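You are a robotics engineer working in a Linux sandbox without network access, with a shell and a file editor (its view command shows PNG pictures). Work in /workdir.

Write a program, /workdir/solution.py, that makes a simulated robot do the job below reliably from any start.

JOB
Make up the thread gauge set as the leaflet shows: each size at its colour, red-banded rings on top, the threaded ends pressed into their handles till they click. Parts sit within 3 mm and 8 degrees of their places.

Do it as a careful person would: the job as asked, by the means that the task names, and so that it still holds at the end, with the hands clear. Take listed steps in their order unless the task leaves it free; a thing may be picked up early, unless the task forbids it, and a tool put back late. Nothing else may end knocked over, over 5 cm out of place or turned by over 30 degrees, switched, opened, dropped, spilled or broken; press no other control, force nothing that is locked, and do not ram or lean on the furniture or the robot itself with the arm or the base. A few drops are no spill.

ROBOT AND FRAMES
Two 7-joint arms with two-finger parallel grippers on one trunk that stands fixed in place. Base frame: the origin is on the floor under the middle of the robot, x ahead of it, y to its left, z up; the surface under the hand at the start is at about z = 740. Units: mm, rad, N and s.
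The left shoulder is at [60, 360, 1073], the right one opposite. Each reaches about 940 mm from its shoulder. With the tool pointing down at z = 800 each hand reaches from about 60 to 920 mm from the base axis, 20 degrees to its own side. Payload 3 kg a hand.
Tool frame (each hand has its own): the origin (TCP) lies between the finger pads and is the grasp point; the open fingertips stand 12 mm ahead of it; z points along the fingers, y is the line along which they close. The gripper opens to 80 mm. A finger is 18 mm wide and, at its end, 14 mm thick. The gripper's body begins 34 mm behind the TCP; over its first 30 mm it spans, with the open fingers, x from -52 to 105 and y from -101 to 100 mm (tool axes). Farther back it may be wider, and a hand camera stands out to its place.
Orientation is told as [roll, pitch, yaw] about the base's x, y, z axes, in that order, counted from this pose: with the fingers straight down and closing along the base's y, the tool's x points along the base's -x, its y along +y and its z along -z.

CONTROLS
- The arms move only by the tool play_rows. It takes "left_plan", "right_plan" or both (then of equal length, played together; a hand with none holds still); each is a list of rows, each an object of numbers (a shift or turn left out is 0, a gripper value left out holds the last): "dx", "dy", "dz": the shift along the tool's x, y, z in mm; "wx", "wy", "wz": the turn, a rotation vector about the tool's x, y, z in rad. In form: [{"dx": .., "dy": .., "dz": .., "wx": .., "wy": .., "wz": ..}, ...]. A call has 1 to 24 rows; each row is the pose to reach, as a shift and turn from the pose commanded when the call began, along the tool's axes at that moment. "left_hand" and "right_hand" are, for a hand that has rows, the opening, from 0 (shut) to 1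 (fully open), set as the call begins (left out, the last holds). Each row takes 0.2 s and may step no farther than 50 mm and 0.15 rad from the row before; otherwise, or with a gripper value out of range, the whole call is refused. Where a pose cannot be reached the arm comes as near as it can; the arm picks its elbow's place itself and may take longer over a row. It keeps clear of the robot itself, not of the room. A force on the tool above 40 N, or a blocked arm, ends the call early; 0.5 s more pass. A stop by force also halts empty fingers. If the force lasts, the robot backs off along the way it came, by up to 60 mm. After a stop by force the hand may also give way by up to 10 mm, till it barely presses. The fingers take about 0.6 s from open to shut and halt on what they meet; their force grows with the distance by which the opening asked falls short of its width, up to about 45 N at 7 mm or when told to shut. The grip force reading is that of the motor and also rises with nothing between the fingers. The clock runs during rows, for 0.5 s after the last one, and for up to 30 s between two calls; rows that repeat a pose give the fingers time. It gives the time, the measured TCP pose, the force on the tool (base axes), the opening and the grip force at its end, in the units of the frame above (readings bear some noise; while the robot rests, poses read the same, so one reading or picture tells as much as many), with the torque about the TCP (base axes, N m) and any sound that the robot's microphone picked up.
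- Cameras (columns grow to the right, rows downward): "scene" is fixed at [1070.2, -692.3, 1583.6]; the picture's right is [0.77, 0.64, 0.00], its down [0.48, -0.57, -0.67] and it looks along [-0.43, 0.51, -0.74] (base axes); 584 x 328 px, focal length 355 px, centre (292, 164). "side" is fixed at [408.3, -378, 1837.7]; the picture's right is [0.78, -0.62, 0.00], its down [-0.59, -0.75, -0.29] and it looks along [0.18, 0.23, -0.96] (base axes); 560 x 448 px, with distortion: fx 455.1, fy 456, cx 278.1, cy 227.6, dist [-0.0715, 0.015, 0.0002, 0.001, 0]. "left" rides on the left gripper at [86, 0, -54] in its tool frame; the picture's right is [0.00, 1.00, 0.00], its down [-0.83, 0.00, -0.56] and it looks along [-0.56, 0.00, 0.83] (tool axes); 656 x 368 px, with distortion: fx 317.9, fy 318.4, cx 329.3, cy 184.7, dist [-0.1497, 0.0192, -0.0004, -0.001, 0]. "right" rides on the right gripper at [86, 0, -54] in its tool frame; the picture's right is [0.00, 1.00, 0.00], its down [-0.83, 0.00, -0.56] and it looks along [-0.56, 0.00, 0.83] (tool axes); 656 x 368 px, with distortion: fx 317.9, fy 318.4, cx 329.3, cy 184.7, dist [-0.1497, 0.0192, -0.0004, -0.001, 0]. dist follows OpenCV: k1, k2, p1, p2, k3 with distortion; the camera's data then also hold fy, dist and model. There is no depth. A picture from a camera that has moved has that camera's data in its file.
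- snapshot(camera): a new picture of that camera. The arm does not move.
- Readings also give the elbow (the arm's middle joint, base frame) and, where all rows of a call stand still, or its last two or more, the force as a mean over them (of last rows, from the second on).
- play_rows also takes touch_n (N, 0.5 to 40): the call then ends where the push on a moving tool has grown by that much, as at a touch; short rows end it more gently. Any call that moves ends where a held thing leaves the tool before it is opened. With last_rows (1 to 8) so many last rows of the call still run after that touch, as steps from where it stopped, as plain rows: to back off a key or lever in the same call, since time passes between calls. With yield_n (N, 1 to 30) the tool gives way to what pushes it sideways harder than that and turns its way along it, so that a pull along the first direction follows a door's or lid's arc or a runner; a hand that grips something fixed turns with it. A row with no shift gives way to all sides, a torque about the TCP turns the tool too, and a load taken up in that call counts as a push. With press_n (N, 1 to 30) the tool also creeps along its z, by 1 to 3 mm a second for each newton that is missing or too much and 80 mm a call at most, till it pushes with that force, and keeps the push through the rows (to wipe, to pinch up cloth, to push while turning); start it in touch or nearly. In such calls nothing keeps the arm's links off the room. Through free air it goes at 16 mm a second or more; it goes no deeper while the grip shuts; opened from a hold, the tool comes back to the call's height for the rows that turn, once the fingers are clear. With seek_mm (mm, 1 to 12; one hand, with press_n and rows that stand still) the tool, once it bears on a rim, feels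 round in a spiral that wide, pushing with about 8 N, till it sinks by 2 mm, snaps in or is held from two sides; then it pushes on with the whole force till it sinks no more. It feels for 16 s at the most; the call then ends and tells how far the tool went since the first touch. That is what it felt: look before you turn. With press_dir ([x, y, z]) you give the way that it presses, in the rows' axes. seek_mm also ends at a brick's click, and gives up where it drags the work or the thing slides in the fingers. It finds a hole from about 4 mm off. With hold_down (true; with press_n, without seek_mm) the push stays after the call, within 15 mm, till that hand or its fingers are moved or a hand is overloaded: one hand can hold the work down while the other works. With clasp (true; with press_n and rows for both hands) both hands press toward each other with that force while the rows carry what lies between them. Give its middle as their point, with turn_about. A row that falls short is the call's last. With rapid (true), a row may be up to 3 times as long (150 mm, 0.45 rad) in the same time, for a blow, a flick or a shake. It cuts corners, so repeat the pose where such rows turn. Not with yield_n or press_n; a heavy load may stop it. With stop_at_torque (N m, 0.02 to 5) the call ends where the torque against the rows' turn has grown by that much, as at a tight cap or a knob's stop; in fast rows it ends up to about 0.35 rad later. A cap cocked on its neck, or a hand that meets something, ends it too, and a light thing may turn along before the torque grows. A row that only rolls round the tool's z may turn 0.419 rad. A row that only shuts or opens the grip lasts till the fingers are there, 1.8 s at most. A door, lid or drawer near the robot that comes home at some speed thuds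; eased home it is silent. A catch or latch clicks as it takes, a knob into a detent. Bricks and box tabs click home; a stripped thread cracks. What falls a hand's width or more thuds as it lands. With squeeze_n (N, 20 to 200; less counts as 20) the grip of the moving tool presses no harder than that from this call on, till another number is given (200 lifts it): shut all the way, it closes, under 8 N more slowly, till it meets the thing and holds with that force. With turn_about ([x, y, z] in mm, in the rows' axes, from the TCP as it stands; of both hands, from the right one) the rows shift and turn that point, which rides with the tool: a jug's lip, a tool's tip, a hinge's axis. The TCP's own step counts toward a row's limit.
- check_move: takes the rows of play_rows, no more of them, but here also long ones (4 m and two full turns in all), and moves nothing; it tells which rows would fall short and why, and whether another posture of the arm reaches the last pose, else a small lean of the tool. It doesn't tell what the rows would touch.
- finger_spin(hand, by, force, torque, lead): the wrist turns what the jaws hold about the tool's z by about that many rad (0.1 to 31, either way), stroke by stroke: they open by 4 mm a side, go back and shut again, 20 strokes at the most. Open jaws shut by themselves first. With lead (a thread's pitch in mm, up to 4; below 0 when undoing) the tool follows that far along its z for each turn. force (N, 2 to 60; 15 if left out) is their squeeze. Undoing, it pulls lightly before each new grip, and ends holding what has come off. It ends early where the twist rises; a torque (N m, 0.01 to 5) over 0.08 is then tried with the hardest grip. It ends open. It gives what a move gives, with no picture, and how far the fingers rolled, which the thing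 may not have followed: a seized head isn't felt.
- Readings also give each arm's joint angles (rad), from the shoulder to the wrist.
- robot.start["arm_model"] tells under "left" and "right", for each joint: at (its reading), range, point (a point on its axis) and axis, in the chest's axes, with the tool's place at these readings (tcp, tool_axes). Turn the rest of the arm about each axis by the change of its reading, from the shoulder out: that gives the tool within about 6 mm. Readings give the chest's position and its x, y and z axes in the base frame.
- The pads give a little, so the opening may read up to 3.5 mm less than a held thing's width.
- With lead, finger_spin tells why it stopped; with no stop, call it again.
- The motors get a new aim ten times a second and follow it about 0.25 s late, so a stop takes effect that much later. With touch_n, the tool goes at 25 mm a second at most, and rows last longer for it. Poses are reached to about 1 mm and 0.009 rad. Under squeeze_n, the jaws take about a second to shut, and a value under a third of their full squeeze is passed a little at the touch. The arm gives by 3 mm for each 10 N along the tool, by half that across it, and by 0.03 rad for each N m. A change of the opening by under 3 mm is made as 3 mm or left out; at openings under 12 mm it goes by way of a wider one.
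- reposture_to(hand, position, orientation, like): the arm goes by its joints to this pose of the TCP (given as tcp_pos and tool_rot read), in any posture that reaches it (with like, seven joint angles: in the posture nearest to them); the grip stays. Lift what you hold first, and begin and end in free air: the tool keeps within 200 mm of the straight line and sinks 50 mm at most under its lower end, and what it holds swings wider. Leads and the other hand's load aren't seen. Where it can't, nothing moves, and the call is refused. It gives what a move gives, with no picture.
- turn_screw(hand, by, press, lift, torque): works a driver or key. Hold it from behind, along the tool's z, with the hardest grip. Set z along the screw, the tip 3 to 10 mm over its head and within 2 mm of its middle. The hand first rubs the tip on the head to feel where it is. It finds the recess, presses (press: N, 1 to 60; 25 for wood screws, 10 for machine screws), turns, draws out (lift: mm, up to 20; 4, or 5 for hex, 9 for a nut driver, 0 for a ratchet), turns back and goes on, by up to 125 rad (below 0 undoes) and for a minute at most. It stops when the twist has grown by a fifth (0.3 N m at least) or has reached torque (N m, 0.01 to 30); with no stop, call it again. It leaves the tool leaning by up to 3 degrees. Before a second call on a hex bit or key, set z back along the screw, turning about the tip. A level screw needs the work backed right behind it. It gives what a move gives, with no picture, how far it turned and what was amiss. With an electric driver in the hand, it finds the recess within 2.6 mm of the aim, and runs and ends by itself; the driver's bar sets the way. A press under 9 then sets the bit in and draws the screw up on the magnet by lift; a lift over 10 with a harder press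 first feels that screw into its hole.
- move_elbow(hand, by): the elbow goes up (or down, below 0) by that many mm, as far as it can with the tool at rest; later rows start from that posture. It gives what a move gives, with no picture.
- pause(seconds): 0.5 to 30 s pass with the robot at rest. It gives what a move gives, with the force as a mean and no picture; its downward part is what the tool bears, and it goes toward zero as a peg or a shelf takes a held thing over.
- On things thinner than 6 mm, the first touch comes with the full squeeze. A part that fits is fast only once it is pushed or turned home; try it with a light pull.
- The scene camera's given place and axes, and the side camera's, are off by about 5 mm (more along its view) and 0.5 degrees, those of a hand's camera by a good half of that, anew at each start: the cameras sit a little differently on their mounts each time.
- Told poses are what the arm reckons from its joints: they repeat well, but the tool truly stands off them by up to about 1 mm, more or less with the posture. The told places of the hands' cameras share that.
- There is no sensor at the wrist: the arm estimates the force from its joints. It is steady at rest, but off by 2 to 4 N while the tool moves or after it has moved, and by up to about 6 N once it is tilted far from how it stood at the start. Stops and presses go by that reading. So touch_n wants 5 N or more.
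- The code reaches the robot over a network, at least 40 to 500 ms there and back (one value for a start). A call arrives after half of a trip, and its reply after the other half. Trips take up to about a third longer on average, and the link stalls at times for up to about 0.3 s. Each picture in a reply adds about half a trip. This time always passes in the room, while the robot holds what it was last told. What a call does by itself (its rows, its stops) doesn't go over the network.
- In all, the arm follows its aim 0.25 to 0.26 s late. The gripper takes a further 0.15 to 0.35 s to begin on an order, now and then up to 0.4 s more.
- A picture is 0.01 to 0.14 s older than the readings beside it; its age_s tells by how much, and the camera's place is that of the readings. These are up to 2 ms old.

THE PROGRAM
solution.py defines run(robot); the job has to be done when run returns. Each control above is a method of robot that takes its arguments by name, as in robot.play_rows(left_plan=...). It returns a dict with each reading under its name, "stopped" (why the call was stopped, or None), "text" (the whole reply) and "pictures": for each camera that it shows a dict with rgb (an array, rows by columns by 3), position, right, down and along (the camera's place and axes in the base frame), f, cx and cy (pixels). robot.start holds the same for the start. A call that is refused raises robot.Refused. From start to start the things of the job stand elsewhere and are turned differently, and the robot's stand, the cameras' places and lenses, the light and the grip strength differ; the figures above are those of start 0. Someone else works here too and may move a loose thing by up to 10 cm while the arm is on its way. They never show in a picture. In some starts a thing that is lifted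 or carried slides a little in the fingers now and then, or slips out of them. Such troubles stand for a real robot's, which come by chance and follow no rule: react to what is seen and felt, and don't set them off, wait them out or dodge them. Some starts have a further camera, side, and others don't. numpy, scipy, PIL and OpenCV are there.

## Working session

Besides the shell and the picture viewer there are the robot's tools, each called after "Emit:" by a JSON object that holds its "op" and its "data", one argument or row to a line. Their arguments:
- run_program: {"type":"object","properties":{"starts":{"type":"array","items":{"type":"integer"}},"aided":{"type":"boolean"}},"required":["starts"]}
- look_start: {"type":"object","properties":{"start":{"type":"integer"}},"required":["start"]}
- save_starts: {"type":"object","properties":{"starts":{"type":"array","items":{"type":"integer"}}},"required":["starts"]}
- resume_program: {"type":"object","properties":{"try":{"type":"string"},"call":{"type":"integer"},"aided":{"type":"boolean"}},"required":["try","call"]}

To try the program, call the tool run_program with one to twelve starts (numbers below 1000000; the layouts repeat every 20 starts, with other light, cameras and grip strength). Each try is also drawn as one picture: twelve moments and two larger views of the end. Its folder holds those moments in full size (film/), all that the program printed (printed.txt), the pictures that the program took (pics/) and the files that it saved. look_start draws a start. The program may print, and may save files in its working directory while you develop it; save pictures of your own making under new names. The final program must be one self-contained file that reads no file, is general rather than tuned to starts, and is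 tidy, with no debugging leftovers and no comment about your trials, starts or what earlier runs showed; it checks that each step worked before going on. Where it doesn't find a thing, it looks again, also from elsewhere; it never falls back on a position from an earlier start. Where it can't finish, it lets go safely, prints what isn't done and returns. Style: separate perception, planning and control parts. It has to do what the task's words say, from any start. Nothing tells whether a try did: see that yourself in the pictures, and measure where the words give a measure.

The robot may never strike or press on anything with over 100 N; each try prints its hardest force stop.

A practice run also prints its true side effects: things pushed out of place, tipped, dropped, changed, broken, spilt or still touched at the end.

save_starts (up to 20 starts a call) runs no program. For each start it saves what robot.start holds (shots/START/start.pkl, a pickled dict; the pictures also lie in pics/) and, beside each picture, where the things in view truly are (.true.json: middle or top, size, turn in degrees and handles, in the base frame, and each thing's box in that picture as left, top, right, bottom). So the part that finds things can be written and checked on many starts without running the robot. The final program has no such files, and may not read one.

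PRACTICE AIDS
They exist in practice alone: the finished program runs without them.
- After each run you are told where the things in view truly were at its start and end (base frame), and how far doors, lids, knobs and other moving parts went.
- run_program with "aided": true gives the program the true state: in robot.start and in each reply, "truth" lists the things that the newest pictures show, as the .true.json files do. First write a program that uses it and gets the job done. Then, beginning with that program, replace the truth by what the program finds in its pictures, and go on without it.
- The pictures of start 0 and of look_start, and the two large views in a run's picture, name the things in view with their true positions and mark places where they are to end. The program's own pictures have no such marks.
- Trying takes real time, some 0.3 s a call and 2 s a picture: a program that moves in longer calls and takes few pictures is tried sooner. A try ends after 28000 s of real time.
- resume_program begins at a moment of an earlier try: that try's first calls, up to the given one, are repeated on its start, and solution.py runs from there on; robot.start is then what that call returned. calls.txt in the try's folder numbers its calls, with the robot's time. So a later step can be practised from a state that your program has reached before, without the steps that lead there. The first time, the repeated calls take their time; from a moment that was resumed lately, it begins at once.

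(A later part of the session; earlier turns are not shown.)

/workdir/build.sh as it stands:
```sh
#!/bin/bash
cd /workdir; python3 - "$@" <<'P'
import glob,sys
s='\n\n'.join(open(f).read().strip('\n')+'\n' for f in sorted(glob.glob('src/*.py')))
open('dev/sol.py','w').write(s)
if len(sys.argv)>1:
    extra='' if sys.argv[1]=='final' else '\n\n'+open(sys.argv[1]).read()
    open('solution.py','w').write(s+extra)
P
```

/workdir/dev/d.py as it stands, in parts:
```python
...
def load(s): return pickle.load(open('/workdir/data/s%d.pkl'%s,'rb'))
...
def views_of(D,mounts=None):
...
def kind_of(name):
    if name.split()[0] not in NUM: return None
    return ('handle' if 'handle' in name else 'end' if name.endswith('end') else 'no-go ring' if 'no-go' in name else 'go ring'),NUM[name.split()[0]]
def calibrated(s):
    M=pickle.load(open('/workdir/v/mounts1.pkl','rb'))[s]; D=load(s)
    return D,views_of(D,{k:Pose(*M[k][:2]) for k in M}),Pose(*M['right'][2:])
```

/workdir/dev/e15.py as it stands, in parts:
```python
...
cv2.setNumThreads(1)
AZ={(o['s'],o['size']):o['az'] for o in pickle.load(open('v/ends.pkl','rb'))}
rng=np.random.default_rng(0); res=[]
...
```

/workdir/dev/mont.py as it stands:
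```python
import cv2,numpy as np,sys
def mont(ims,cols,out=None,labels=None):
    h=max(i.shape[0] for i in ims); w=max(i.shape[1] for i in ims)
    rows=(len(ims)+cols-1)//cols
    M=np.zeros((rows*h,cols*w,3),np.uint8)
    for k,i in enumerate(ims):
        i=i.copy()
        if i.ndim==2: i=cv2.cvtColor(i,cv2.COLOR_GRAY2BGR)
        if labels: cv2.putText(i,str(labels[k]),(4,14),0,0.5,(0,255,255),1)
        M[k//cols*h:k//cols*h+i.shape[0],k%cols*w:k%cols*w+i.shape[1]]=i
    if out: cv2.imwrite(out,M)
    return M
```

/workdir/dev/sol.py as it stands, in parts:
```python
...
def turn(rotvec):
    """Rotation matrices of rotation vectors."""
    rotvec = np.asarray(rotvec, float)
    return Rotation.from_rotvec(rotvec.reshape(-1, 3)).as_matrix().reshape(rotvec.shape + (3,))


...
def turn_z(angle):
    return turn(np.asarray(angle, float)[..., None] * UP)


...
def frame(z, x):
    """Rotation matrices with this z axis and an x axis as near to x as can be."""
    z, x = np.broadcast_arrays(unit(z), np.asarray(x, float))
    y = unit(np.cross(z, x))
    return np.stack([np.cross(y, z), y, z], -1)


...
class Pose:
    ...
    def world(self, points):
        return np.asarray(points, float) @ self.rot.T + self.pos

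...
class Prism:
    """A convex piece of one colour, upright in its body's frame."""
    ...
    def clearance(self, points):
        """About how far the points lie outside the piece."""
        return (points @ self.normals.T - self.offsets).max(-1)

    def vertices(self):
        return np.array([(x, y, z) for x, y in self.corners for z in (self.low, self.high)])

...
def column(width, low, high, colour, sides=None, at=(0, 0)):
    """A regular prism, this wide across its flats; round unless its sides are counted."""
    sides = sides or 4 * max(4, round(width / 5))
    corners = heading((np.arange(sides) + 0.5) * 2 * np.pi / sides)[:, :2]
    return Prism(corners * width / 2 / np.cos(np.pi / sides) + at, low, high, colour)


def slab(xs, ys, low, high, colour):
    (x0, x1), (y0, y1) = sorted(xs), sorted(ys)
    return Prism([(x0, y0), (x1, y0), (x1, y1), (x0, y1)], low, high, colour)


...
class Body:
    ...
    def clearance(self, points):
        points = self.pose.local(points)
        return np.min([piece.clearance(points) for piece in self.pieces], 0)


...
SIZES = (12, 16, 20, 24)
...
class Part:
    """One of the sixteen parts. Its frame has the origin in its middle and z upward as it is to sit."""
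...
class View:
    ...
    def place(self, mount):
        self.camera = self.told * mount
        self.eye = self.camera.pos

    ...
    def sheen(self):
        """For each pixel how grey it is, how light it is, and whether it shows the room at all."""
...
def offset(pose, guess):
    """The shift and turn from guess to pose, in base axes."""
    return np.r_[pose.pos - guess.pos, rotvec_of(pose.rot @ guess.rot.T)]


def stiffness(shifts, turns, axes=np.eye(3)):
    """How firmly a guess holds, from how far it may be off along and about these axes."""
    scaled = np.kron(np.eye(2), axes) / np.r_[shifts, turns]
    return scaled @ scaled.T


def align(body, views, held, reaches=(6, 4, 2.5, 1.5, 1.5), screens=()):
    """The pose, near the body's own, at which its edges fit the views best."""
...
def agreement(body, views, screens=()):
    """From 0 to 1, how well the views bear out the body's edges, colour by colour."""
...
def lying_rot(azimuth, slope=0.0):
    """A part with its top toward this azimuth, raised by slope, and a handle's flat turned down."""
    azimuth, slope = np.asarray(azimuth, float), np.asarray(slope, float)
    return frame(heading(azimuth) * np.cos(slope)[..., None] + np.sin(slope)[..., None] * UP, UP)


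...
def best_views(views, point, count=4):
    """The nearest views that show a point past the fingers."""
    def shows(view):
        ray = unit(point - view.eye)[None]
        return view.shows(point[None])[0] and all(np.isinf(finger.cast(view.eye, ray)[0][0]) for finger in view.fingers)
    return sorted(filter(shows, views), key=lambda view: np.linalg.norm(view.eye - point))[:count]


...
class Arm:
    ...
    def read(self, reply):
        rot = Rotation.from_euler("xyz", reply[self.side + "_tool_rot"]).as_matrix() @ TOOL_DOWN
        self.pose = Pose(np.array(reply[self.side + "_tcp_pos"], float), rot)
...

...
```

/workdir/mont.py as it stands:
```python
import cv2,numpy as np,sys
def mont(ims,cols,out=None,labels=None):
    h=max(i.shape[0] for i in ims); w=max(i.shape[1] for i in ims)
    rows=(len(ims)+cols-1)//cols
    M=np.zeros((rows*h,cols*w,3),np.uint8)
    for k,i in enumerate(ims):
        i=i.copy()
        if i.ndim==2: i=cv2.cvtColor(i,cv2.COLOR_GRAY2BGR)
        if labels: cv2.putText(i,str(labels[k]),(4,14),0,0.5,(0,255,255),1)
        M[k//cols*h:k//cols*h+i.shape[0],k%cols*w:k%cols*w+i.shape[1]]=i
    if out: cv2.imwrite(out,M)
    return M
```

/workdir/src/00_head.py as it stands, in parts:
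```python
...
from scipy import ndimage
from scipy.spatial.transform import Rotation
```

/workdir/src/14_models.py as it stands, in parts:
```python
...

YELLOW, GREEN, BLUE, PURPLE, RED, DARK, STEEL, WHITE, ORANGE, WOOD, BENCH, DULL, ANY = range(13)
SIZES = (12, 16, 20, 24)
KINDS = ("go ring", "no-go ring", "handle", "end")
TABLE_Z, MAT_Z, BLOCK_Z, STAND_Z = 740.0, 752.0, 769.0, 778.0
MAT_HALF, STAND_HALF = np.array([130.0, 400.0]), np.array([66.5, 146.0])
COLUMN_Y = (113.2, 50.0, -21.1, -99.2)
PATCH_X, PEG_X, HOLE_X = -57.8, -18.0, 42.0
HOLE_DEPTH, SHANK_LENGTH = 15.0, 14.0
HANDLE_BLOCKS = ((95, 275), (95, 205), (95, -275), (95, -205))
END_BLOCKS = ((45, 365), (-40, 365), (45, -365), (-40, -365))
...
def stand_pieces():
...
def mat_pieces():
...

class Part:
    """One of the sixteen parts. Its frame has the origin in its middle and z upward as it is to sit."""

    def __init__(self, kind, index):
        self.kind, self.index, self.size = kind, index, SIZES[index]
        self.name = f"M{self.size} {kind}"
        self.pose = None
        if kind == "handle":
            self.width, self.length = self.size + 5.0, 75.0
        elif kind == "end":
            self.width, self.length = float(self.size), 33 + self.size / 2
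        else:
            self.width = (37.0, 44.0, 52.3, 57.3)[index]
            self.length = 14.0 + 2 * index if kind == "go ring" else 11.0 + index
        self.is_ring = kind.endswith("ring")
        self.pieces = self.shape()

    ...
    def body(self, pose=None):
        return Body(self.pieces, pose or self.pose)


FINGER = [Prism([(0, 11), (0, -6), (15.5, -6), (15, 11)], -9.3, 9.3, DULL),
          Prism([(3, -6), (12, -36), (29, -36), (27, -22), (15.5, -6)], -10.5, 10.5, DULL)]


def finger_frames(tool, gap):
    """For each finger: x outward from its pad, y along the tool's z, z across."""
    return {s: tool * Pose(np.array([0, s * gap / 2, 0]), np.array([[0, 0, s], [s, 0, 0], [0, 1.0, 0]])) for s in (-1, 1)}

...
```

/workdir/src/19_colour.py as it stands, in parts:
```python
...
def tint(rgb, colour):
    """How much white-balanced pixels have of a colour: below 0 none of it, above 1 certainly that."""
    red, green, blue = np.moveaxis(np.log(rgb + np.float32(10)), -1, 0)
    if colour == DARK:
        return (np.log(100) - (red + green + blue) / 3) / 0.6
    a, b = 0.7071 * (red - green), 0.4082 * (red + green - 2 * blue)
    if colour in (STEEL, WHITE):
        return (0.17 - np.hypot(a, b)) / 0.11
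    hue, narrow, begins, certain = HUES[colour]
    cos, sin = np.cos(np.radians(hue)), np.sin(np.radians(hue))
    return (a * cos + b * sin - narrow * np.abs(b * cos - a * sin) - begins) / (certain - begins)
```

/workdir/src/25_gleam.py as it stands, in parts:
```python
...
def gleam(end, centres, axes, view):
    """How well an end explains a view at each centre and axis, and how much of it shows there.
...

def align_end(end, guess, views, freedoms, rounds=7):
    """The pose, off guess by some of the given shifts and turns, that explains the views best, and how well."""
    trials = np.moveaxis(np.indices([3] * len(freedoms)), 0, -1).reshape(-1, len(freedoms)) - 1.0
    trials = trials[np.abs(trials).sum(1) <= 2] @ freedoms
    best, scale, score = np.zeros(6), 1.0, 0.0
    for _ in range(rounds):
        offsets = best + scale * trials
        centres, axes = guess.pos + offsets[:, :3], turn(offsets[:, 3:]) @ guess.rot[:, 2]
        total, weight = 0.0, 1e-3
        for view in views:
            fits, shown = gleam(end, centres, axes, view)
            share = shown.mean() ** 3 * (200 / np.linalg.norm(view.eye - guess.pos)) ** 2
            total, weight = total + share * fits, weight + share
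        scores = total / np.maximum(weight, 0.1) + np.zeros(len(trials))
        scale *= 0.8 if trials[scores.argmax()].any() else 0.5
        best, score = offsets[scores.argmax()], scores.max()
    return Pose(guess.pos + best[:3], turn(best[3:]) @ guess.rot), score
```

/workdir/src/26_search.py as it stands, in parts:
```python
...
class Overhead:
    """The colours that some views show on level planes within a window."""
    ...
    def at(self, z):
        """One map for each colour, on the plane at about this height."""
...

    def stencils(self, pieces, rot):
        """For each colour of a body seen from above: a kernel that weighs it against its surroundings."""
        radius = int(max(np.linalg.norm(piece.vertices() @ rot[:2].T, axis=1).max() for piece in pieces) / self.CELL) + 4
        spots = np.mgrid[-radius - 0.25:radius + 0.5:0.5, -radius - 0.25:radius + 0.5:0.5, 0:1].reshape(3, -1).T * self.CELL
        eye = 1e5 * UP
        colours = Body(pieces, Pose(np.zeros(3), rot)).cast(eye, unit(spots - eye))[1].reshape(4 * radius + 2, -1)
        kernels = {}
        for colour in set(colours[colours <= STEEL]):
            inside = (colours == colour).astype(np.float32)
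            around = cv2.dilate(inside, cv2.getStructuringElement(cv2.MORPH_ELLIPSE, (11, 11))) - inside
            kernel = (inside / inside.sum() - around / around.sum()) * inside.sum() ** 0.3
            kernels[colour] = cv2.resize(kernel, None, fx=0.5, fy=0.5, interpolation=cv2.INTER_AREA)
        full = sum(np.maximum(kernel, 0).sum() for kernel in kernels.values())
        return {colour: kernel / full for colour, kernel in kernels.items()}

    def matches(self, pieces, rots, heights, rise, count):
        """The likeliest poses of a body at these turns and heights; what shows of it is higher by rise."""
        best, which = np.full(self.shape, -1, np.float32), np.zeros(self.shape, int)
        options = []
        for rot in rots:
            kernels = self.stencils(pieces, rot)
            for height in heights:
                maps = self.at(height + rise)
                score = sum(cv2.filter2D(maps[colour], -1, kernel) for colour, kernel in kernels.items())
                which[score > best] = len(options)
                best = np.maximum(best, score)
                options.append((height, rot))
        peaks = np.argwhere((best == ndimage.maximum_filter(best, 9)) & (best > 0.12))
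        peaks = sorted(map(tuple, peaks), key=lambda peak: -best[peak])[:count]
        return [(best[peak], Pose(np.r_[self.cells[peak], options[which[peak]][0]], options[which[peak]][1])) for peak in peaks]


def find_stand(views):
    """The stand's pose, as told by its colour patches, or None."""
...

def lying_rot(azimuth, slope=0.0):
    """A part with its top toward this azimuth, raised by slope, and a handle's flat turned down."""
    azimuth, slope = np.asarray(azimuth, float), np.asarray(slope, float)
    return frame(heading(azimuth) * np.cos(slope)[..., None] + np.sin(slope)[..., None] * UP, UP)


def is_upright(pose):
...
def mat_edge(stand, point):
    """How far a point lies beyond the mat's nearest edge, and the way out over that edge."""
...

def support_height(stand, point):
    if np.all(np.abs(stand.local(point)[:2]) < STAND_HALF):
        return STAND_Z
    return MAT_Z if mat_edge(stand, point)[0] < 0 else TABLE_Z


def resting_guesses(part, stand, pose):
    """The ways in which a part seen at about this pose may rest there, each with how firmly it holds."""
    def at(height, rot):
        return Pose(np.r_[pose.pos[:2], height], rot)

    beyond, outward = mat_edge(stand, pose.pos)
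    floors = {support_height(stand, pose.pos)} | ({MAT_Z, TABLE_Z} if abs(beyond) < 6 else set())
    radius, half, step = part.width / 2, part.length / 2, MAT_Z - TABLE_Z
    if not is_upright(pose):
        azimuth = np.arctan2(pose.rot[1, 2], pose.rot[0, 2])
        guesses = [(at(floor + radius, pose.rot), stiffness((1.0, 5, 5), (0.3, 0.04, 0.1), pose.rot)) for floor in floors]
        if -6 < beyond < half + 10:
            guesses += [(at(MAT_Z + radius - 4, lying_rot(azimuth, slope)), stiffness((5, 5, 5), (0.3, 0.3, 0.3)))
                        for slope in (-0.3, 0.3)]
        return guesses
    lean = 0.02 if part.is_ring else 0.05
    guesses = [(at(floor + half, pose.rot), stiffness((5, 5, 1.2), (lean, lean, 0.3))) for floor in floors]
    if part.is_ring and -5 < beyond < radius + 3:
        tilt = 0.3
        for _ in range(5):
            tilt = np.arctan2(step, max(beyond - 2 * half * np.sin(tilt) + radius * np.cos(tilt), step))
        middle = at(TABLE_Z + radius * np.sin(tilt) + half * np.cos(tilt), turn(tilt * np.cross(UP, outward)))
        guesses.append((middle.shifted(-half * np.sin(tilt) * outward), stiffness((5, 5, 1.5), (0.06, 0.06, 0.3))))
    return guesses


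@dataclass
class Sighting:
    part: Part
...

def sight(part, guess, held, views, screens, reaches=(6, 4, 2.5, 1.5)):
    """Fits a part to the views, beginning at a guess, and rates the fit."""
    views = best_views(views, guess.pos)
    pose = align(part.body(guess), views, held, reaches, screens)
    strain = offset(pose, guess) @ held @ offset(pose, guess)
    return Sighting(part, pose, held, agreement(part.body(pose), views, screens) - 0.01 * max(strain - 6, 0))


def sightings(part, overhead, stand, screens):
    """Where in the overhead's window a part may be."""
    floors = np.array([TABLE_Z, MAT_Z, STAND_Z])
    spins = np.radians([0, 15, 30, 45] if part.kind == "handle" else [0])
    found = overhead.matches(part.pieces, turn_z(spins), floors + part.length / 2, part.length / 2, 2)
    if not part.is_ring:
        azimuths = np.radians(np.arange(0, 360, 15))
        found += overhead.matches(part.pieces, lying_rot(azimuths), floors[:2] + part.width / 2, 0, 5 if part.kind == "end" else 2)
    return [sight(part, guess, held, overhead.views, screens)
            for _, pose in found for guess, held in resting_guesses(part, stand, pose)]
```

```bash
cd /workdir && cat > dev/e16.py <<'E'
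import sys,time; sys.path.insert(0,'dev')
import d
from d import *
cv2.setNumThreads(1)
src=open('src/25_gleam.py').read()
AZ={(o['s'],o['size']):o['az'] for o in pickle.load(open('v/ends.pkl','rb'))}; AZ[5,20]+=np.pi
F=np.zeros((3,6)); F[0,0]=F[1,1]=1; F[2,5]=.06
C=[]
for s in range(20):
    D,V,stand=calibrated(s)
    for n,tr in D['truth'].items():
        k=kind_of(n)
        if k is None or k[0]!='end' or tr['tilt']<45 or (s,k[1])==(1,3): continue
        c=np.array(tr['centre'],float)
        for mode in('survey','close'):
            U=best_views([v for v in V if (v.tag=='survey' if mode=='survey' else v.tag==n)],c,2)
            for v in U: v.sheen()
            if U: C.append((s,k[1],c,AZ[s,SIZES[k[1]]],U,mode=='close'))
    for v in V: v.rgb=v.cached_layers=v.valid=None
for reps in eval(sys.argv[1]):
    t=src
    for a,b in reps: assert a in t; t=t.replace(a,b)
    exec(t,d.__dict__); res=[]
    for s,i,c,az,U,m in C:
        R={j:d.align_end(Part('end',j),Pose(c+[0,0,2*(j-i)],lying_rot(az)),U,F,5)[1] if abs(j-i)<2 and 0<=j<4 else 0 for j in range(-1,5)}
        res.append((m,R[i],R[i]-R[i-1] if i else np.nan,R[i]-R[i+1] if i<3 else np.nan))
    res=np.array(res); print(reps)
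    for m in(0,1): print('  ',m,np.nanpercentile(res[res[:,0]==m][:,1:],[0,10,50],axis=0).T.round(2).tolist())
E
python3 dev/e16.py "[[],[('(mirrored + 0.55) / 0.7','(mirrored + 0.35) / 0.7')],[('(mirrored + 0.55) / 0.7','(mirrored + 0.2) / 0.7')],[('0.29, 0.48','0.28, 0.45')]]" > v/o0.txt & python3 dev/e16.py "[[('(end.size / 2 + 4)','15'),(', 17)',', 25)')],[('(end.size / 2 + 4)','15'),(', 17)',', 25)'),('(mirrored + 0.55) / 0.7','(mirrored + 0.3) / 0.7')],[('(end.size / 2 + 4)','0.8 * end.size')],[('(end.size / 2 + 4)','0.8 * end.size'),('(mirrored + 0.55) / 0.7','(mirrored + 0.3) / 0.7')]]" > v/o1.txt; wait; cat v/o0.txt v/o1.txt
```

```text
[]
   0 [[0.55, 0.59, 0.66], [-0.03, -0.0, 0.03], [0.04, 0.07, 0.11]]
   1 [[0.55, 0.61, 0.67], [-0.1, -0.06, -0.01], [0.03, 0.08, 0.12]]
[('(mirrored + 0.55) / 0.7', '(mirrored + 0.35) / 0.7')]
   0 [[0.56, 0.61, 0.67], [-0.0, 0.01, 0.05], [0.02, 0.05, 0.1]]
   1 [[0.57, 0.62, 0.69], [-0.08, -0.04, 0.01], [0.0, 0.05, 0.11]]
[('(mirrored + 0.55) / 0.7', '(mirrored + 0.2) / 0.7')]
   0 [[0.56, 0.6, 0.68], [0.01, 0.03, 0.06], [0.01, 0.03, 0.08]]
   1 [[0.58, 0.62, 0.7], [-0.05, -0.02, 0.03], [-0.03, 0.03, 0.09]]
[('0.29, 0.48', '0.28, 0.45')]
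   0 [[0.55, 0.59, 0.66], [-0.0, 0.01, 0.05], [0.02, 0.06, 0.09]]
   1 [[0.57, 0.61, 0.68], [-0.08, -0.04, 0.01], [0.01, 0.07, 0.12]]
[('(end.size / 2 + 4)', '15'), (', 17)', ', 25)')]
   0 [[0.54, 0.57, 0.65], [-0.02, -0.0, 0.03], [0.03, 0.06, 0.1]]
   1 [[0.57, 0.6, 0.67], [-0.08, -0.05, -0.01], [0.02, 0.07, 0.11]]
[('(end.size / 2 + 4)', '15'), (', 17)', ', 25)'), ('(mirrored + 0.55) / 0.7', '(mirrored + 0.3) / 0.7')]
   0 [[0.55, 0.6, 0.66], [0.01, 0.03, 0.05], [0.01, 0.04, 0.08]]
   1 [[0.58, 0.62, 0.69], [-0.05, -0.02, 0.02], [-0.02, 0.03, 0.09]]
[('(end.size / 2 + 4)', '0.8 * end.size')]
   0 [[0.54, 0.58, 0.65], [-0.04, -0.02, 0.02], [0.05, 0.07, 0.11]]
   1 [[0.52, 0.59, 0.67], [-0.1, -0.07, -0.03], [0.03, 0.08, 0.12]]
[('(end.size / 2 + 4)', '0.8 * end.size'), ('(mirrored + 0.55) / 0.7', '(mirrored + 0.3) / 0.7')]
   0 [[0.55, 0.59, 0.67], [-0.01, 0.0, 0.04], [0.03, 0.05, 0.09]]
   1 [[0.56, 0.61, 0.69], [-0.07, -0.04, 0.01], [0.0, 0.05, 0.1]]
```

```bash
cd /workdir && sed -i 's/(mirrored + 0.55) \/ 0.7/(mirrored + 0.25) \/ 0.7/' src/25_gleam.py && cat dev/e7.py && cat dev/t_end.py | sed -n 1,80p && python3 - <<'E'
import pickle,numpy as np
for s in range(0,20,3):
    S=pickle.load(open('/workdir/data/s%d.pkl'%s,'rb'))['start']
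    print(s,S['left_tcp_pos'],S['left_tool_rot'],S['right_tcp_pos'],S['right_tool_rot'],S['chest position'],list(S['pictures']))
print(np.round(S['arm_model']['left']['point']),S['arm_model']['left']['tcp'])
E
ls runs; cat runs/011*/printed.txt | tail -20 | cut -c1-900
```

```text
import sys,time; sys.path.insert(0,'dev')
from d import *
out={}; R=[]
for s in range(20):
    D=load(s); V=views_of(D); o=Pose(D['origin']*[1,1,0.],np.eye(3)); out[s]={}
    for j,side in enumerate(('left','right')):
        W=[v for v in V if v.side==side and v.tag in('calib','survey')]; t=time.time()
        F=Body(stand_pieces()+mat_pieces(),o)
        p2,m2=calibrate(F,W[:4]); p3,m3=calibrate(F,W[:5]); p,m=calibrate(F,W)
        out[s][side]=(m.pos,m.rot,p.pos,p.rot)
        c=W[0].finger_colour()*W[0].arm.balance
        R.append(np.r_[j,p.pos-o.pos,p2.pos-o.pos,p3.pos-o.pos,m.pos,rotvec_of(m.rot)*1e3,m2.pos-m.pos,(rotvec_of(m2.rot)-rotvec_of(m.rot))*1e3,np.log(c/c[1])[[0,2]],np.mean([Outline(b,v,(),2).misses.std() for v in W for b in v.pads])])
R=np.array(R)
for j in 0,1:
    for nm,sl in dict(all=slice(1,4),survey=slice(4,7),plus1=slice(7,10),mount=slice(10,16),dm=slice(16,22),wb=slice(22,25)).items(): print(j,nm,R[R[:,0]==j,sl].mean(0),R[R[:,0]==j,sl].std(0))
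pickle.dump(out,open('v/mounts1.pkl','wb'))
import pickle,time
np.set_printoptions(precision=1,suppress=True,linewidth=200)
LOG=[]
def run(robot):
    rig=Rig(robot); L,R=rig.arms['left'],rig.arms['right']; T={t['name']:t for t in robot.start['truth']}
    def snap(tag,*names):
        o=robot.snapshot(camera='left')
        for t in o['truth']: T[t['name']]=t
        LOG.append(dict(tag=tag,side='left',pic=o['pictures']['left'],truth=o['truth'],pos=L.pose.pos,rot=L.pose.rot,gap=L.gap))
        print(tag,L.pose.pos,L.force,L.gap,rig.stopped,rig.heard.strip(),[(T[n]['centre'],T[n]['tilt']) for n in names],round(time.time()-t0)); rig.heard=''
        pickle.dump(LOG,open('log.pkl','wb'))
    t0=time.time(); H='green plug gauge handle'; E='sixteen millimetre go end'
    rig.play({R:R.route([Pose(np.array([420,-430,1050.]),TOOL_DOWN)]),L:L.route([Pose(np.array([500,200,1000.]),TOOL_DOWN)])})
    snap('over',H,E)
    o=np.array([460,15,0.]); h=np.array(T[H]['centre']); yaw=wrap(np.radians(T[H]['yaw']-90),np.pi/3)
    g=Pose(h+[0,0,25],oriented([0,0,0],yaw))
    rig.move(L,g.shifted([0,0,50]),gap=40); rig.move(L,g); rig.move(L,g,g,g,g,gap=0); rig.move(L,g.shifted([0,0,60]))
    p=Pose(o+[42.3,50,800.5+25],TOOL_DOWN)
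    rig.move(L,p.shifted([0,0,60]),p.shifted([0,0,20])); snap('hover',H); rig.move(L,p.shifted([0,0,-1]),touch_n=7); snap('in',H)
    rig.move(L,*[L.aim]*5,press_n=8); snap('pressed',H)
    rig.move(L,*[L.aim]*3,gap=34); rig.move(L,p.shifted([0,0,100])); snap('free',H,E)
    c=np.array(T[E]['centre']); s=heading(np.radians(T[E]['yaw']-90)); s*=-np.sign(s[1]); b=np.radians(45)
    rot=frame(np.sin(b)*s-np.cos(b)*UP,UP); g=Pose(c-s*4+[0,0,7.5],rot)
    rig.move(L,g.shifted([0,0,150]),g.shifted([0,0,35]),gap=32); snap('pre',E); rig.move(L,g,touch_n=7); snap('down',E)
    rig.move(L,*[L.aim]*4,gap=0); snap('shut',E); held=L.pose.inverse()*Pose(c,frame(-s,UP))
    rig.move(L,g.shifted([0,0,40])); snap('lift',E); rig.move(L,g.shifted([0,0,150]))
    top=np.array(T[H]['centre'])+[0,0,37.5]; top[2]=838
    seat=Pose(top+[0,0,20.5-14],frame(UP,[-1,0,0]))*held.inverse(); print('seat',seat.pos,seat.rot[:,2])
    rig.move(L,seat.shifted([0,0,90])); snap('high',E,H)
    rig.move(L,seat.shifted([0,0,20])); snap('hover',E,H)
    rig.move(L,seat.shifted([0,0,-2]),touch_n=6); snap('touch',E,H)
    d=list(map(float,L.aim.rot.T@-UP))
    for n in (8,16,28):
        rig.move(L,*[L.aim]*5,press_n=n,press_dir=d); snap('press%d'%n,E,H)
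    rig.move(L,*[L.aim]*3,gap=32); rig.move(L,seat.shifted([0,0,60])); snap('free',E,H)
0 [641.5, 187.4, 1084.4] [0.0, 0.0, 0.0] [424.5, -341.8, 997.7] [0.0, 0.0, 0.0] [-0.1, 0.0, 1073.1] ['scene', 'right', 'left', 'side']
3 [585.2, 307.6, 1087.2] [0.0, 0.0, -0.002] [621.4, -219.0, 1078.2] [0.0, -0.001, 0.0] [-0.0, -0.1, 1072.9] ['scene', 'right', 'left', 'side']
6 [594.9, 43.6, 1062.8] [0.002, 0.0, 0.0] [459.8, -413.6, 1076.2] [0.0, 0.0, 0.0] [-0.0, -0.1, 1073.1] ['scene', 'right', 'left', 'side']
9 [645.1, 143.8, 1092.0] [0.0, 0.0, 0.0] [489.6, -379.3, 1086.8] [0.0, 0.0, 0.0] [0.1, 0.1, 1073.1] ['scene', 'right', 'left', 'side']
12 [542.5, 366.6, 1013.5] [0.0, 0.0, 0.0] [598.7, -128.8, 1017.7] [0.0, 0.0, 0.0] [0.2, 0.0, 1073.2] ['scene', 'right', 'left', 'side']
15 [471.1, 205.8, 1056.9] [0.003, 0.002, 0.0] [563.4, -342.1, 1039.4] [0.0, 0.0, 0.0] [-0.0, 0.1, 1073.1] ['scene', 'right', 'left', 'side']
18 [538.9, 119.0, 1044.3] [-0.001, 0.0, 0.0] [524.3, -363.5, 1059.7] [0.002, -0.002, -0.002] [-0.0, -0.2, 1073.1] ['scene', 'right', 'left', 'side']
[[ 60. 360.   0.]
 [ 60. 360.   0.]
 [ 58. 361. 316.]
 [132. 324. 317.]
 [460. 159. 178.]
 [460. 159. 178.]
 [539. 119.  71.]] [538.8, 119.0, -28.7]
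002_start1
003_start0
004_start0
005_start11
006_start11
007_start0
007_start16
008_start0
008_start1
008_start10
008_start11
008_start2
008_start3
008_start4
008_start5
008_start6
008_start7
008_start8
008_start9
009_start12
009_start13
009_start14
009_start15
009_start16
009_start17
009_start18
009_start19
010_start11
011_start11
012_start11
left_wrist_torque: [-0.17, 0.22, 0.25]
left_finger_gap: 2.1
left_grip_force: 0.1
left_joint angles: [-1.309, -0.84, 1.861, 2.203, 1.054, 0.967, -0.099]
left_elbow: [72.0, 97.0, 1266.9]
right_tcp_pos: [420.7, -429.5, 1050.0]
right_tool_rot: [0.0, 0.0, 0.0]
right_force: [1.5, -0.3, 1.6]
right_wrist_torque: [-0.12, 0.2, 0.13]
right_finger_gap: 80.1
right_grip_force: 0.1
right_joint angles: [0.021, -0.55, -0.202, 2.656, -0.124, 1.03, -0.089]
right_elbow: [-36.1, -378.9, 1385.1]
left joints allow a turn about the tool's z of: [4.014, -2.269]
chest position: [-0.0, 0.0, 1073.1]
chest axes: [[1.0, 0.0, 0.0001], [0.0, 1.0, -0.0001], [-0.0001, 0.0001, 1.0]]
stops so far: 1, the hardest at 41 N
stopped in row 5 (left hand): the force on the tool passed its limit at 41 N (the readings are from after the stop); the commanded pose is now the measured one
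push [504.8  64.2 876.5] [0.1 1.4 1.4] 2.1 stopped in row 5 (left hand): the force on the tool passed i  [([503.0, 62.0, 844.0], 2), ([503.0, 63.0, 801.0], 2)] 56
free [501.1  65.7 910.2] [-1.7 -0.6 -1.3] 60.2   [([503.0, 65.0, 843.0], 0), ([503.0, 65.0, 800.0], 0)] 62
```

```bash
cd /workdir && python3 - <<'E'
import re
s=open('src/14_models.py').read()
s=s.replace("YELLOW, GREEN, BLUE, PURPLE, RED, DARK, STEEL, WHITE, ORANGE, WOOD, BENCH, DULL, ANY = range(13)","YELLOW, GREEN, BLUE, PURPLE, RED, DARK, ORANGE, STEEL, DULL, ANY = range(10)")
s=s.replace('''HOLE_DEPTH, SHANK_LENGTH = 15.0, 14.0
''','''HOLE_DEPTH, SHANK_LENGTH, SOCKET_DEPTH, BLOCK_FLOOR_Z = 15.0, 14.0, 15.0, 753.5
LEAFLET_WIDTH, LEAFLET_LENGTH, LEAFLET_LEAN = 420.0, 305.0, np.radians(28)
''')
s=s.replace('''class Part:''','''def leaflet_body(foot):
    """The leaflet's panel, leaning back from the middle of its front edge."""
    panel = slab((0, 4), (-LEAFLET_WIDTH / 2 - 3, LEAFLET_WIDTH / 2 + 3), 0, LEAFLET_LENGTH, DULL)
    return Body([panel], foot * Pose(np.array([0, 0, 4.0]), turn([0, LEAFLET_LEAN, 0])))


class Part:''')
s=s.replace('''        self.pose = None
''','''        self.pose, self.placed = None, False
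''')
s=s.replace('''        return Body(self.pieces, pose or self.pose)
''','''        return Body(self.pieces, pose or self.pose)

    def seat(self):
        """Where its middle is to be, in the stand's frame."""
        if self.is_ring:
            x, bottom = PEG_X, STAND_Z + (0 if self.kind == "go ring" else Part("go ring", self.index).length)
        else:
            x, bottom = HOLE_X, STAND_Z - HOLE_DEPTH + (0 if self.kind == "handle" else 75 - SOCKET_DEPTH)
        return np.array([x, COLUMN_Y[self.index], bottom + self.length / 2])
''')
open('src/14_models.py','w').write(s)
s=open('src/19_colour.py').read()
s=s.replace("if colour in (STEEL, WHITE):","if colour == STEEL:")
open('src/19_colour.py','w').write(s)
s=open('src/26_search.py').read()
a=s.index('    def stencils'); b=s.index('    def matches')
s=s[:a]+'''    def stencils(self, pieces, rot):
        """For each colour of a body seen from above: a kernel that weighs it against its surroundings."""
        corners = sorted(((piece.vertices() @ rot.T, piece.colour) for piece in pieces), key=lambda item: item[0][:, 2].max())
        radii = (np.max([np.abs(points[:, :2]).max(0) for points, _ in corners], 0) / self.CELL).astype(int) + 4
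        colours = np.full(8 * radii + 4, ANY, np.uint8)
        for points, colour in corners:
            spots = (4 * (points[:, :2] / self.CELL + radii) + 1.5)[:, ::-1]
            cv2.fillConvexPoly(colours, cv2.convexHull(spots.round().astype(np.int32)), int(colour))
        kernels = {}
        for colour in np.unique(colours[colours <= STEEL]):
            inside = (colours == colour).astype(np.uint8)
            around = cv2.dilate(inside, cv2.getStructuringElement(cv2.MORPH_ELLIPSE, (21, 21))) - inside
            kernel = (inside / inside.sum() - around / around.sum()) * inside.sum() ** 0.3
            kernels[colour] = cv2.resize(kernel.astype(np.float32), None, fx=0.25, fy=0.25, interpolation=cv2.INTER_AREA)
        full = sum(np.maximum(kernel, 0).sum() for kernel in kernels.values())
        return {colour: kernel / full for colour, kernel in kernels.items()}

'''+s[b:]
a=s.index('def lying_rot')
s=s[:a]+'''def find_leaflet(views, stand):
    """The leaflet, as told by its pale lower edge behind the mat, or None."""
    margin = [slab((0, 14), (-LEAFLET_WIDTH / 2, LEAFLET_WIDTH / 2), 0, 0.02, STEEL)]
    overhead = Overhead(views, stand.world((230, 0, 0)), np.array([150, 380]))
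    found = overhead.matches(margin, stand.rot @ turn_z(np.radians(np.arange(-26, 27, 2))), [TABLE_Z + 2], 0, 1)
    if not found:
        return None
    return leaflet_body(align(Body(margin, found[0][1]), views, stiffness((8, 8, 0.5), (1e-3, 1e-3, 0.05)), (6, 4, 3, 2)))


def find_cloths(overhead):
    """A low mound for each large orange patch."""
    mask = (overhead.at(MAT_Z)[ORANGE] > 0.4).astype(np.uint8)
    mounds = []
    for contour in cv2.findContours(cv2.morphologyEx(mask, cv2.MORPH_CLOSE, np.ones((3, 3))), cv2.RETR_EXTERNAL, cv2.CHAIN_APPROX_SIMPLE)[0]:
        if cv2.contourArea(contour) * overhead.CELL ** 2 > 4000:
            hull = cv2.approxPolyDP(cv2.convexHull(contour, clockwise=True), 1, True)[:, 0, ::-1] * overhead.CELL + overhead.corner
            middle = (hull.max(0) + hull.min(0)) / 2
            tiers = [Prism((hull - middle) * share, 0, top, DULL) for share, top in ((1, 18), (0.93, 30), (0.82, 45))]
            mounds.append(Body(tiers, Pose(np.r_[middle, TABLE_Z], np.eye(3))))
    return mounds


'''+s[a:]
a=s.index('def support_height'); b=s.index('def resting_guesses')
s=s[:a]+'''def support_heights(stand, point):
    """The heights of what a thing with its middle above this point may rest on."""
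    local = stand.local(point)[:2]
    to_block = np.abs(local - np.array(HANDLE_BLOCKS + END_BLOCKS)).max(1).min()
    beyond_stand, beyond_mat = (np.abs(local) - STAND_HALF).max(), mat_edge(stand, point)[0]
    options = {STAND_Z: beyond_stand < 2, BLOCK_FLOOR_Z: to_block < 4, BLOCK_Z: to_block < 14,
               MAT_Z: beyond_stand > 0 and beyond_mat < 6 and to_block > 4, TABLE_Z: beyond_mat > -6}
    return [height for height, possible in options.items() if possible]


'''+s[b:]
s=s.replace('''    floors = {support_height(stand, pose.pos)} | ({MAT_Z, TABLE_Z} if abs(beyond) < 6 else set())
''','''    floors = support_heights(stand, pose.pos)
''')
a=s.index('def sight(')
s=s[:a]+'''def sight(part, guess, held, views, screens, reaches=(6, 4, 2.5, 1.5)):
    """Fits a part to the views, beginning at a guess, and rates the fit."""
    views = best_views(views, guess.pos)
    if part.kind == "end" and not is_upright(guess):
        pose, score = align_end(part, guess, views[:3], held)
        return Sighting(part, pose, held, score)
    pose = align(part.body(guess), views, held, reaches, screens)
    strain = offset(pose, guess) @ held @ offset(pose, guess)
    return Sighting(part, pose, held, agreement(part.body(pose), views, screens) - 0.01 * max(strain - 6, 0))


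def sightings(part, overhead, stand, screens):
    """Where in the overhead's window a part may be, as told by its colour."""
    floors = np.array([TABLE_Z, MAT_Z, STAND_Z])
    spins = np.radians([0, 15, 30, 45] if part.kind == "handle" else [0])
    found = overhead.matches(part.pieces, turn_z(spins), floors + part.length / 2, part.length / 2, 2)
    if part.kind == "handle":
        found += overhead.matches(part.pieces, lying_rot(np.radians(np.arange(0, 360, 15))), floors + part.width / 2, 0, 2)
    return [sight(part, guess, held, overhead.views, screens)
            for _, pose in found for guess, held in resting_guesses(part, stand, pose)]


def lying_end_sightings(ends, overhead, stand, others):
    """Where in the overhead's window these ends may lie, clear of some other bodies."""
    bar = [column(13, -20, 20, STEEL)]
    spots = overhead.matches(bar, lying_rot(np.radians(np.arange(0, 180, 15))), np.array([TABLE_Z, MAT_Z, STAND_Z]) + 9, 0, 60)
    spots = [pose for _, pose in spots if all(body.clearance(pose.pos + [[0, 0, -12], [0, 0, 0]]).min() > 2 for body in others)]
    found = []
    for spot in spots[:5 + 2 * len(ends)]:
        for rot in (spot.rot, turn_z(np.pi) @ spot.rot):
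            for end in ends:
                found += [sight(end, guess, held, overhead.views, ()) for guess, held in resting_guesses(end, stand, Pose(spot.pos, rot))]
    return found


def share_out(found):
    """Gives each part one of its sightings, so that no two parts get the same place."""
    found = sorted((one for one in found if one.score > LEAST_SCORE[one.part.kind]), key=lambda one: -one.score)
    parts, places, table = list(dict.fromkeys(one.part for one in found)), [], {}
    for one in found:
        near = [i for i, place in enumerate(places) if np.linalg.norm((place - one.pose.pos)[:2]) < 14]
        if not near:
            places.append(one.pose.pos)
        table.setdefault((parts.index(one.part), near[0] if near else len(places) - 1), one)
    scores = np.zeros((len(parts), len(places)))
    for cell, one in table.items():
        scores[cell] = one.score
    return [table[cell] for cell in zip(*linear_sum_assignment(scores, maximize=True)) if cell in table]
'''
s=s.replace('''@dataclass
class Sighting:''','''LEAST_SCORE = {"go ring": 0.4, "no-go ring": 0.4, "handle": 0.32, "end": 0.45}


@dataclass
class Sighting:''')
open('src/26_search.py','w').write(s)
s=open('src/00_head.py').read()
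s=s.replace("from scipy.spatial","from scipy.optimize import linear_sum_assignment\nfrom scipy.spatial")
open('src/00_head.py','w').write(s)
s=open('src/25_gleam.py').read()
a=s.index('def align_end')
s=s[:a]+'''def align_end(end, guess, views, held, rounds=8):
    """The pose, near a guess that holds this firmly, at which an end explains the views best, and how well."""
    firmness, directions = np.linalg.eigh(held + 1e4 * np.outer(*[np.r_[0, 0, 0, guess.rot[:, 2]]] * 2))
    freedoms = 0.4 * (directions / np.sqrt(firmness)).T
    freedoms = freedoms[np.linalg.norm(freedoms * [1, 1, 1, 15, 15, 15], axis=1) > 0.7]
    trials = np.moveaxis(np.indices([3] * len(freedoms)), 0, -1).reshape(-1, len(freedoms)) - 1.0
    trials = trials[np.abs(trials).sum(1) <= 2]
    best, scale, score = np.zeros(len(freedoms)), 1.0, 0.0
    for done in range(rounds):
        amounts = best + scale * trials
        offsets = amounts @ freedoms
        centres, axes = guess.pos + offsets[:, :3], turn(offsets[:, 3:]) @ guess.rot[:, 2]
        total, weight = 0.0, 0.0
        for view in views:
            fits, shown = gleam(end, centres, axes, view)
            share = shown.mean() ** 3 * (200 / np.linalg.norm(view.eye - guess.pos)) ** 2
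            total, weight = total + share * fits, weight + share
        scores = total / max(weight, 0.05) - 0.001 * (amounts ** 2).sum(1)
        scale *= 0.8 if trials[scores.argmax()].any() else 0.5
        best, score = amounts[scores.argmax()], scores.max()
        if score < 0.12 * min(done + 1, 3):
            break
    shift, spin = np.split(best @ freedoms, 2)
    return Pose(guess.pos + shift, turn(spin) @ guess.rot), score
'''
open('src/25_gleam.py','w').write(s)
E
cat > src/28_scene.py <<'E'
class Scene:
    """What is known of the table: the stand, the parts, and what else is in the way."""

    WINDOW = np.array([320, 660])

    def __init__(self):
        self.stand, self.leaflet, self.cloths = None, None, []
        self.parts = [Part(kind, index) for kind in KINDS for index in range(len(SIZES))]
        self.marked = stand_pieces() + mat_pieces()

    def part(self, kind, index):
        return self.parts[KINDS.index(kind) * len(SIZES) + index]

    def fixture(self):
        return Body(self.marked, self.stand)

    def bodies(self, without=None):
        """Everything known but the fixture."""
        parts = [part.body() for part in self.parts if part.pose and part is not without]
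        return parts + self.cloths + ([self.leaflet] if self.leaflet else [])

    def screens(self, views, point, without):
        """The bodies that may hide from the views what is around a point."""
        rays = np.concatenate([np.linspace(point, view.eye, 24) for view in views] or [point[None]])
        solid = [piece for piece in self.marked if piece.colour == DULL and piece.clearance(self.stand.local(rays)).min() < 45]
        near = [body for body in self.bodies(without) if body.clearance(rays).min() < 45]
        return near + ([Body(solid, self.stand)] if solid else [])

    def search(self, views, parts, centre, half):
        """Looks for these parts in a window; those that aren't found there have no pose afterwards."""
        overhead = Overhead(views, centre, half)
        for part in parts:
            part.pose = None
        screens = [Body([piece for piece in self.marked if piece.high - piece.low > 15], self.stand)]
        taken = lambda one: any(body.clearance(one.pose.pos) < 0 for body in self.bodies())
        found = [one for part in parts for one in sightings(part, overhead, self.stand, screens) if not taken(one)]
        ends = [part for part in parts if part.kind == "end"]
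        if ends:
            others = self.bodies() + [one.part.body(one.pose) for one in share_out(found) if one.part not in ends]
            found += lying_end_sightings(ends, overhead, self.stand, others)
        for one in share_out(found):
            one.part.pose, one.part.sighting = one.pose, one
        return overhead

    def survey(self, views):
        """Finds all that isn't in its place yet."""
        self.leaflet = find_leaflet(views, self.stand)
        overhead = self.search(views, [part for part in self.parts if not part.placed], self.stand.pos, self.WINDOW)
        self.cloths = find_cloths(overhead)
E
./build.sh; cat > dev/e17.py <<'E'
import sys,time; sys.path.insert(0,'dev')
from d import *
cv2.setNumThreads(1)
for s in map(int,sys.argv[1:]):
    D,V,stand=calibrated(s); t=time.time()
    p=find_stand([v for v in views_of(D) if v.tag=='over']); t1=time.time()-t
    S=Scene(); S.stand=stand; W=[v for v in V if v.tag in('survey','over')]; t=time.time()
    S.survey(W)
    L=S.leaflet; out=[]
    for n,tr in D['truth'].items():
        k=kind_of(n); pt=S.part(*k); c=np.array(tr['centre'])
        if pt.pose is None: out.append(pt.name+' MISSING'); continue
        tilt=np.degrees(np.arccos(pt.pose.rot[2,2]))
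        if np.linalg.norm(pt.pose.pos-c)>2.8 or abs(tilt-tr['tilt'])>4 or pt.sighting.score<LEAST_SCORE[pt.kind]+.06: out.append('%s %.2f %s t%d/%d'%(pt.name,pt.sighting.score,(pt.pose.pos-c).round(1),tilt,tr['tilt']))
    print(s,(p.pos-stand.pos).round(),'%.1f %.1f'%(t1,time.time()-t),L and (stand.local(L.pose.pos)[:2].round(),np.degrees(np.arctan2(-L.pose.rot[0,1],L.pose.rot[1,1])).round(1)),[stand.local(c.pose.pos)[:2].round() for c in S.cloths],out,flush=True)
    pickle.dump(dict(stand=stand.__dict__,leaflet=L.pose.__dict__,cloths=[([(q.corners,q.low,q.high,q.colour) for q in c.pieces],c.pose.__dict__) for c in S.cloths],parts=[p.pose and p.pose.__dict__ for p in S.parts]),open('v/scene%d.pkl'%s,'wb'))
E
python3 dev/e17.py 0 1 2 3 4 5 6 7 8 9 > v/o0.txt 2>&1 & python3 dev/e17.py 10 11 12 13 14 15 16 17 18 19 > v/o1.txt 2>&1; wait; cat v/o0.txt v/o1.txt
```

```text
0 [ 1. -4.  1.] 1.6 22.5 (array([209.,  89.]), np.float64(1.6)) [] ['M12 end MISSING']
1 [-3. -3. -0.] 1.7 24.5 (array([220.,  -2.]), np.float64(1.2)) [array([  95., -511.])] ['M12 end MISSING', 'M16 end 0.63 [ 1.1 -2.8  0. ] t90/90']
2 [-1.  4.  0.] 1.7 21.0 (array([206., -18.]), np.float64(-5.3)) [] ['M12 end 0.67 [-152.7   44.1    0. ] t90/90', 'M16 end 0.57 [ 108.6 -742.5    0. ] t90/90', 'M20 end 0.57 [-28.4  -9.9   0. ] t90/90', 'M24 end 0.46 [279.8 168.5  -1.7] t0/90']
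3 [-4.  3. -0.] 1.8 25.9 (array([208.,  47.]), np.float64(9.0)) [] ['M12 end MISSING']
4 [ 0. -0. -1.] 1.7 23.9 (array([207.,  44.]), np.float64(5.8)) [array([ 105., -511.])] []
5 [-1.  6. -2.] 1.7 20.7 (array([195.,  63.]), np.float64(-12.1)) [] ['M24 end 0.51 [ 2.4 -1.9  0. ] t90/90']
6 [ 0.  1. -1.] 1.7 21.7 (array([195.,  20.]), np.float64(-2.5)) [] []
7 [ 3. -4.  0.] 1.7 21.1 (array([203., -29.]), np.float64(2.2)) [array([ 100., -511.])] ['M16 handle MISSING', 'M20 handle 0.38 [-0.8 -0.4  0.6] t0/0', 'M12 end MISSING']
8 [-4. -2.  0.] 1.7 19.9 (array([200.,  -6.]), np.float64(8.5)) [] []
9 [-3. -1.  1.] 1.7 19.1 (array([205.,  81.]), np.float64(0.3)) [array([ 105., -504.])] ['M12 end MISSING']
10 [-4.  3.  1.] 1.6 23.6 (array([211., -29.]), np.float64(14.2)) [array([ 106., -504.])] []
11 [-2. -1. -0.] 1.8 21.9 (array([208.,  57.]), np.float64(-1.8)) [array([ 114., -505.])] []
12 [-3.  1.  1.] 1.7 23.9 (array([211., -71.]), np.float64(0.5)) [array([ 106., -505.])] ['M20 handle 0.65 [-0.4 -2.5  2.7] t83/90', 'M12 end MISSING']
13 [ 2. -2. -1.] 1.6 20.8 (array([ 203., -112.]), np.float64(13.7)) [] ['M12 end MISSING']
14 [ 1.  4. -0.] 1.7 21.3 (array([203.,  -7.]), np.float64(3.4)) [] ['M12 end MISSING']
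15 [-2.  3. -1.] 1.7 22.7 (array([202., 101.]), np.float64(8.2)) [array([ 103., -512.])] []
16 [0. 0. 1.] 1.7 24.9 (array([205., -25.]), np.float64(2.3)) [array([ 117., -504.])] ['M20 go ring 0.67 [-1.4  0.  -3.7] t1/13']
17 [-3. -0.  1.] 1.8 21.9 (array([195., -28.]), np.float64(1.9)) [] []
18 [-2.  1.  1.] 1.6 22.2 (array([219., -66.]), np.float64(-2.2)) [] ['M12 end MISSING']
19 [ 1.  1. -1.] 1.7 25.0 (array([207., -91.]), np.float64(-0.5)) [] ['M16 handle 0.57 [1.1 4.1 4.3] t83/90']
```

```bash
cd /workdir && cat > dev/e18.py <<'E'
import sys,time; sys.path.insert(0,'dev')
from d import *
ims=[]
for s in map(int,sys.argv[1:]):
    D,V,stand=calibrated(s); W=[v for v in V if v.tag in('survey','over')]
    O=Overhead(W,stand.pos,np.array([320,660])); M=O.at(760)
    im=(np.dstack([M[STEEL],np.maximum(M[STEEL],M[GREEN]),np.maximum(M[STEEL],M[ORANGE])])*255).astype(np.uint8)
    bar=[column(13,-20,20,STEEL)]
    sp=O.matches(bar,lying_rot(np.radians(np.arange(0,180,15))),np.array([TABLE_Z,MAT_Z,STAND_Z])+9,0,60)
    for i,(sc,p) in enumerate(sp[:40]):
        u=((p.pos[:2]-O.corner)/2).astype(int)[::-1]; cv2.putText(im,'%d'%(sc*100),tuple(u+[3,-3]),0,.33,(0,255,255),1)
    ims.append(im)
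mont(ims,2,'v/a.png')
E
python3 dev/e18.py 0 2 7 13
```

```text
(no output)
```

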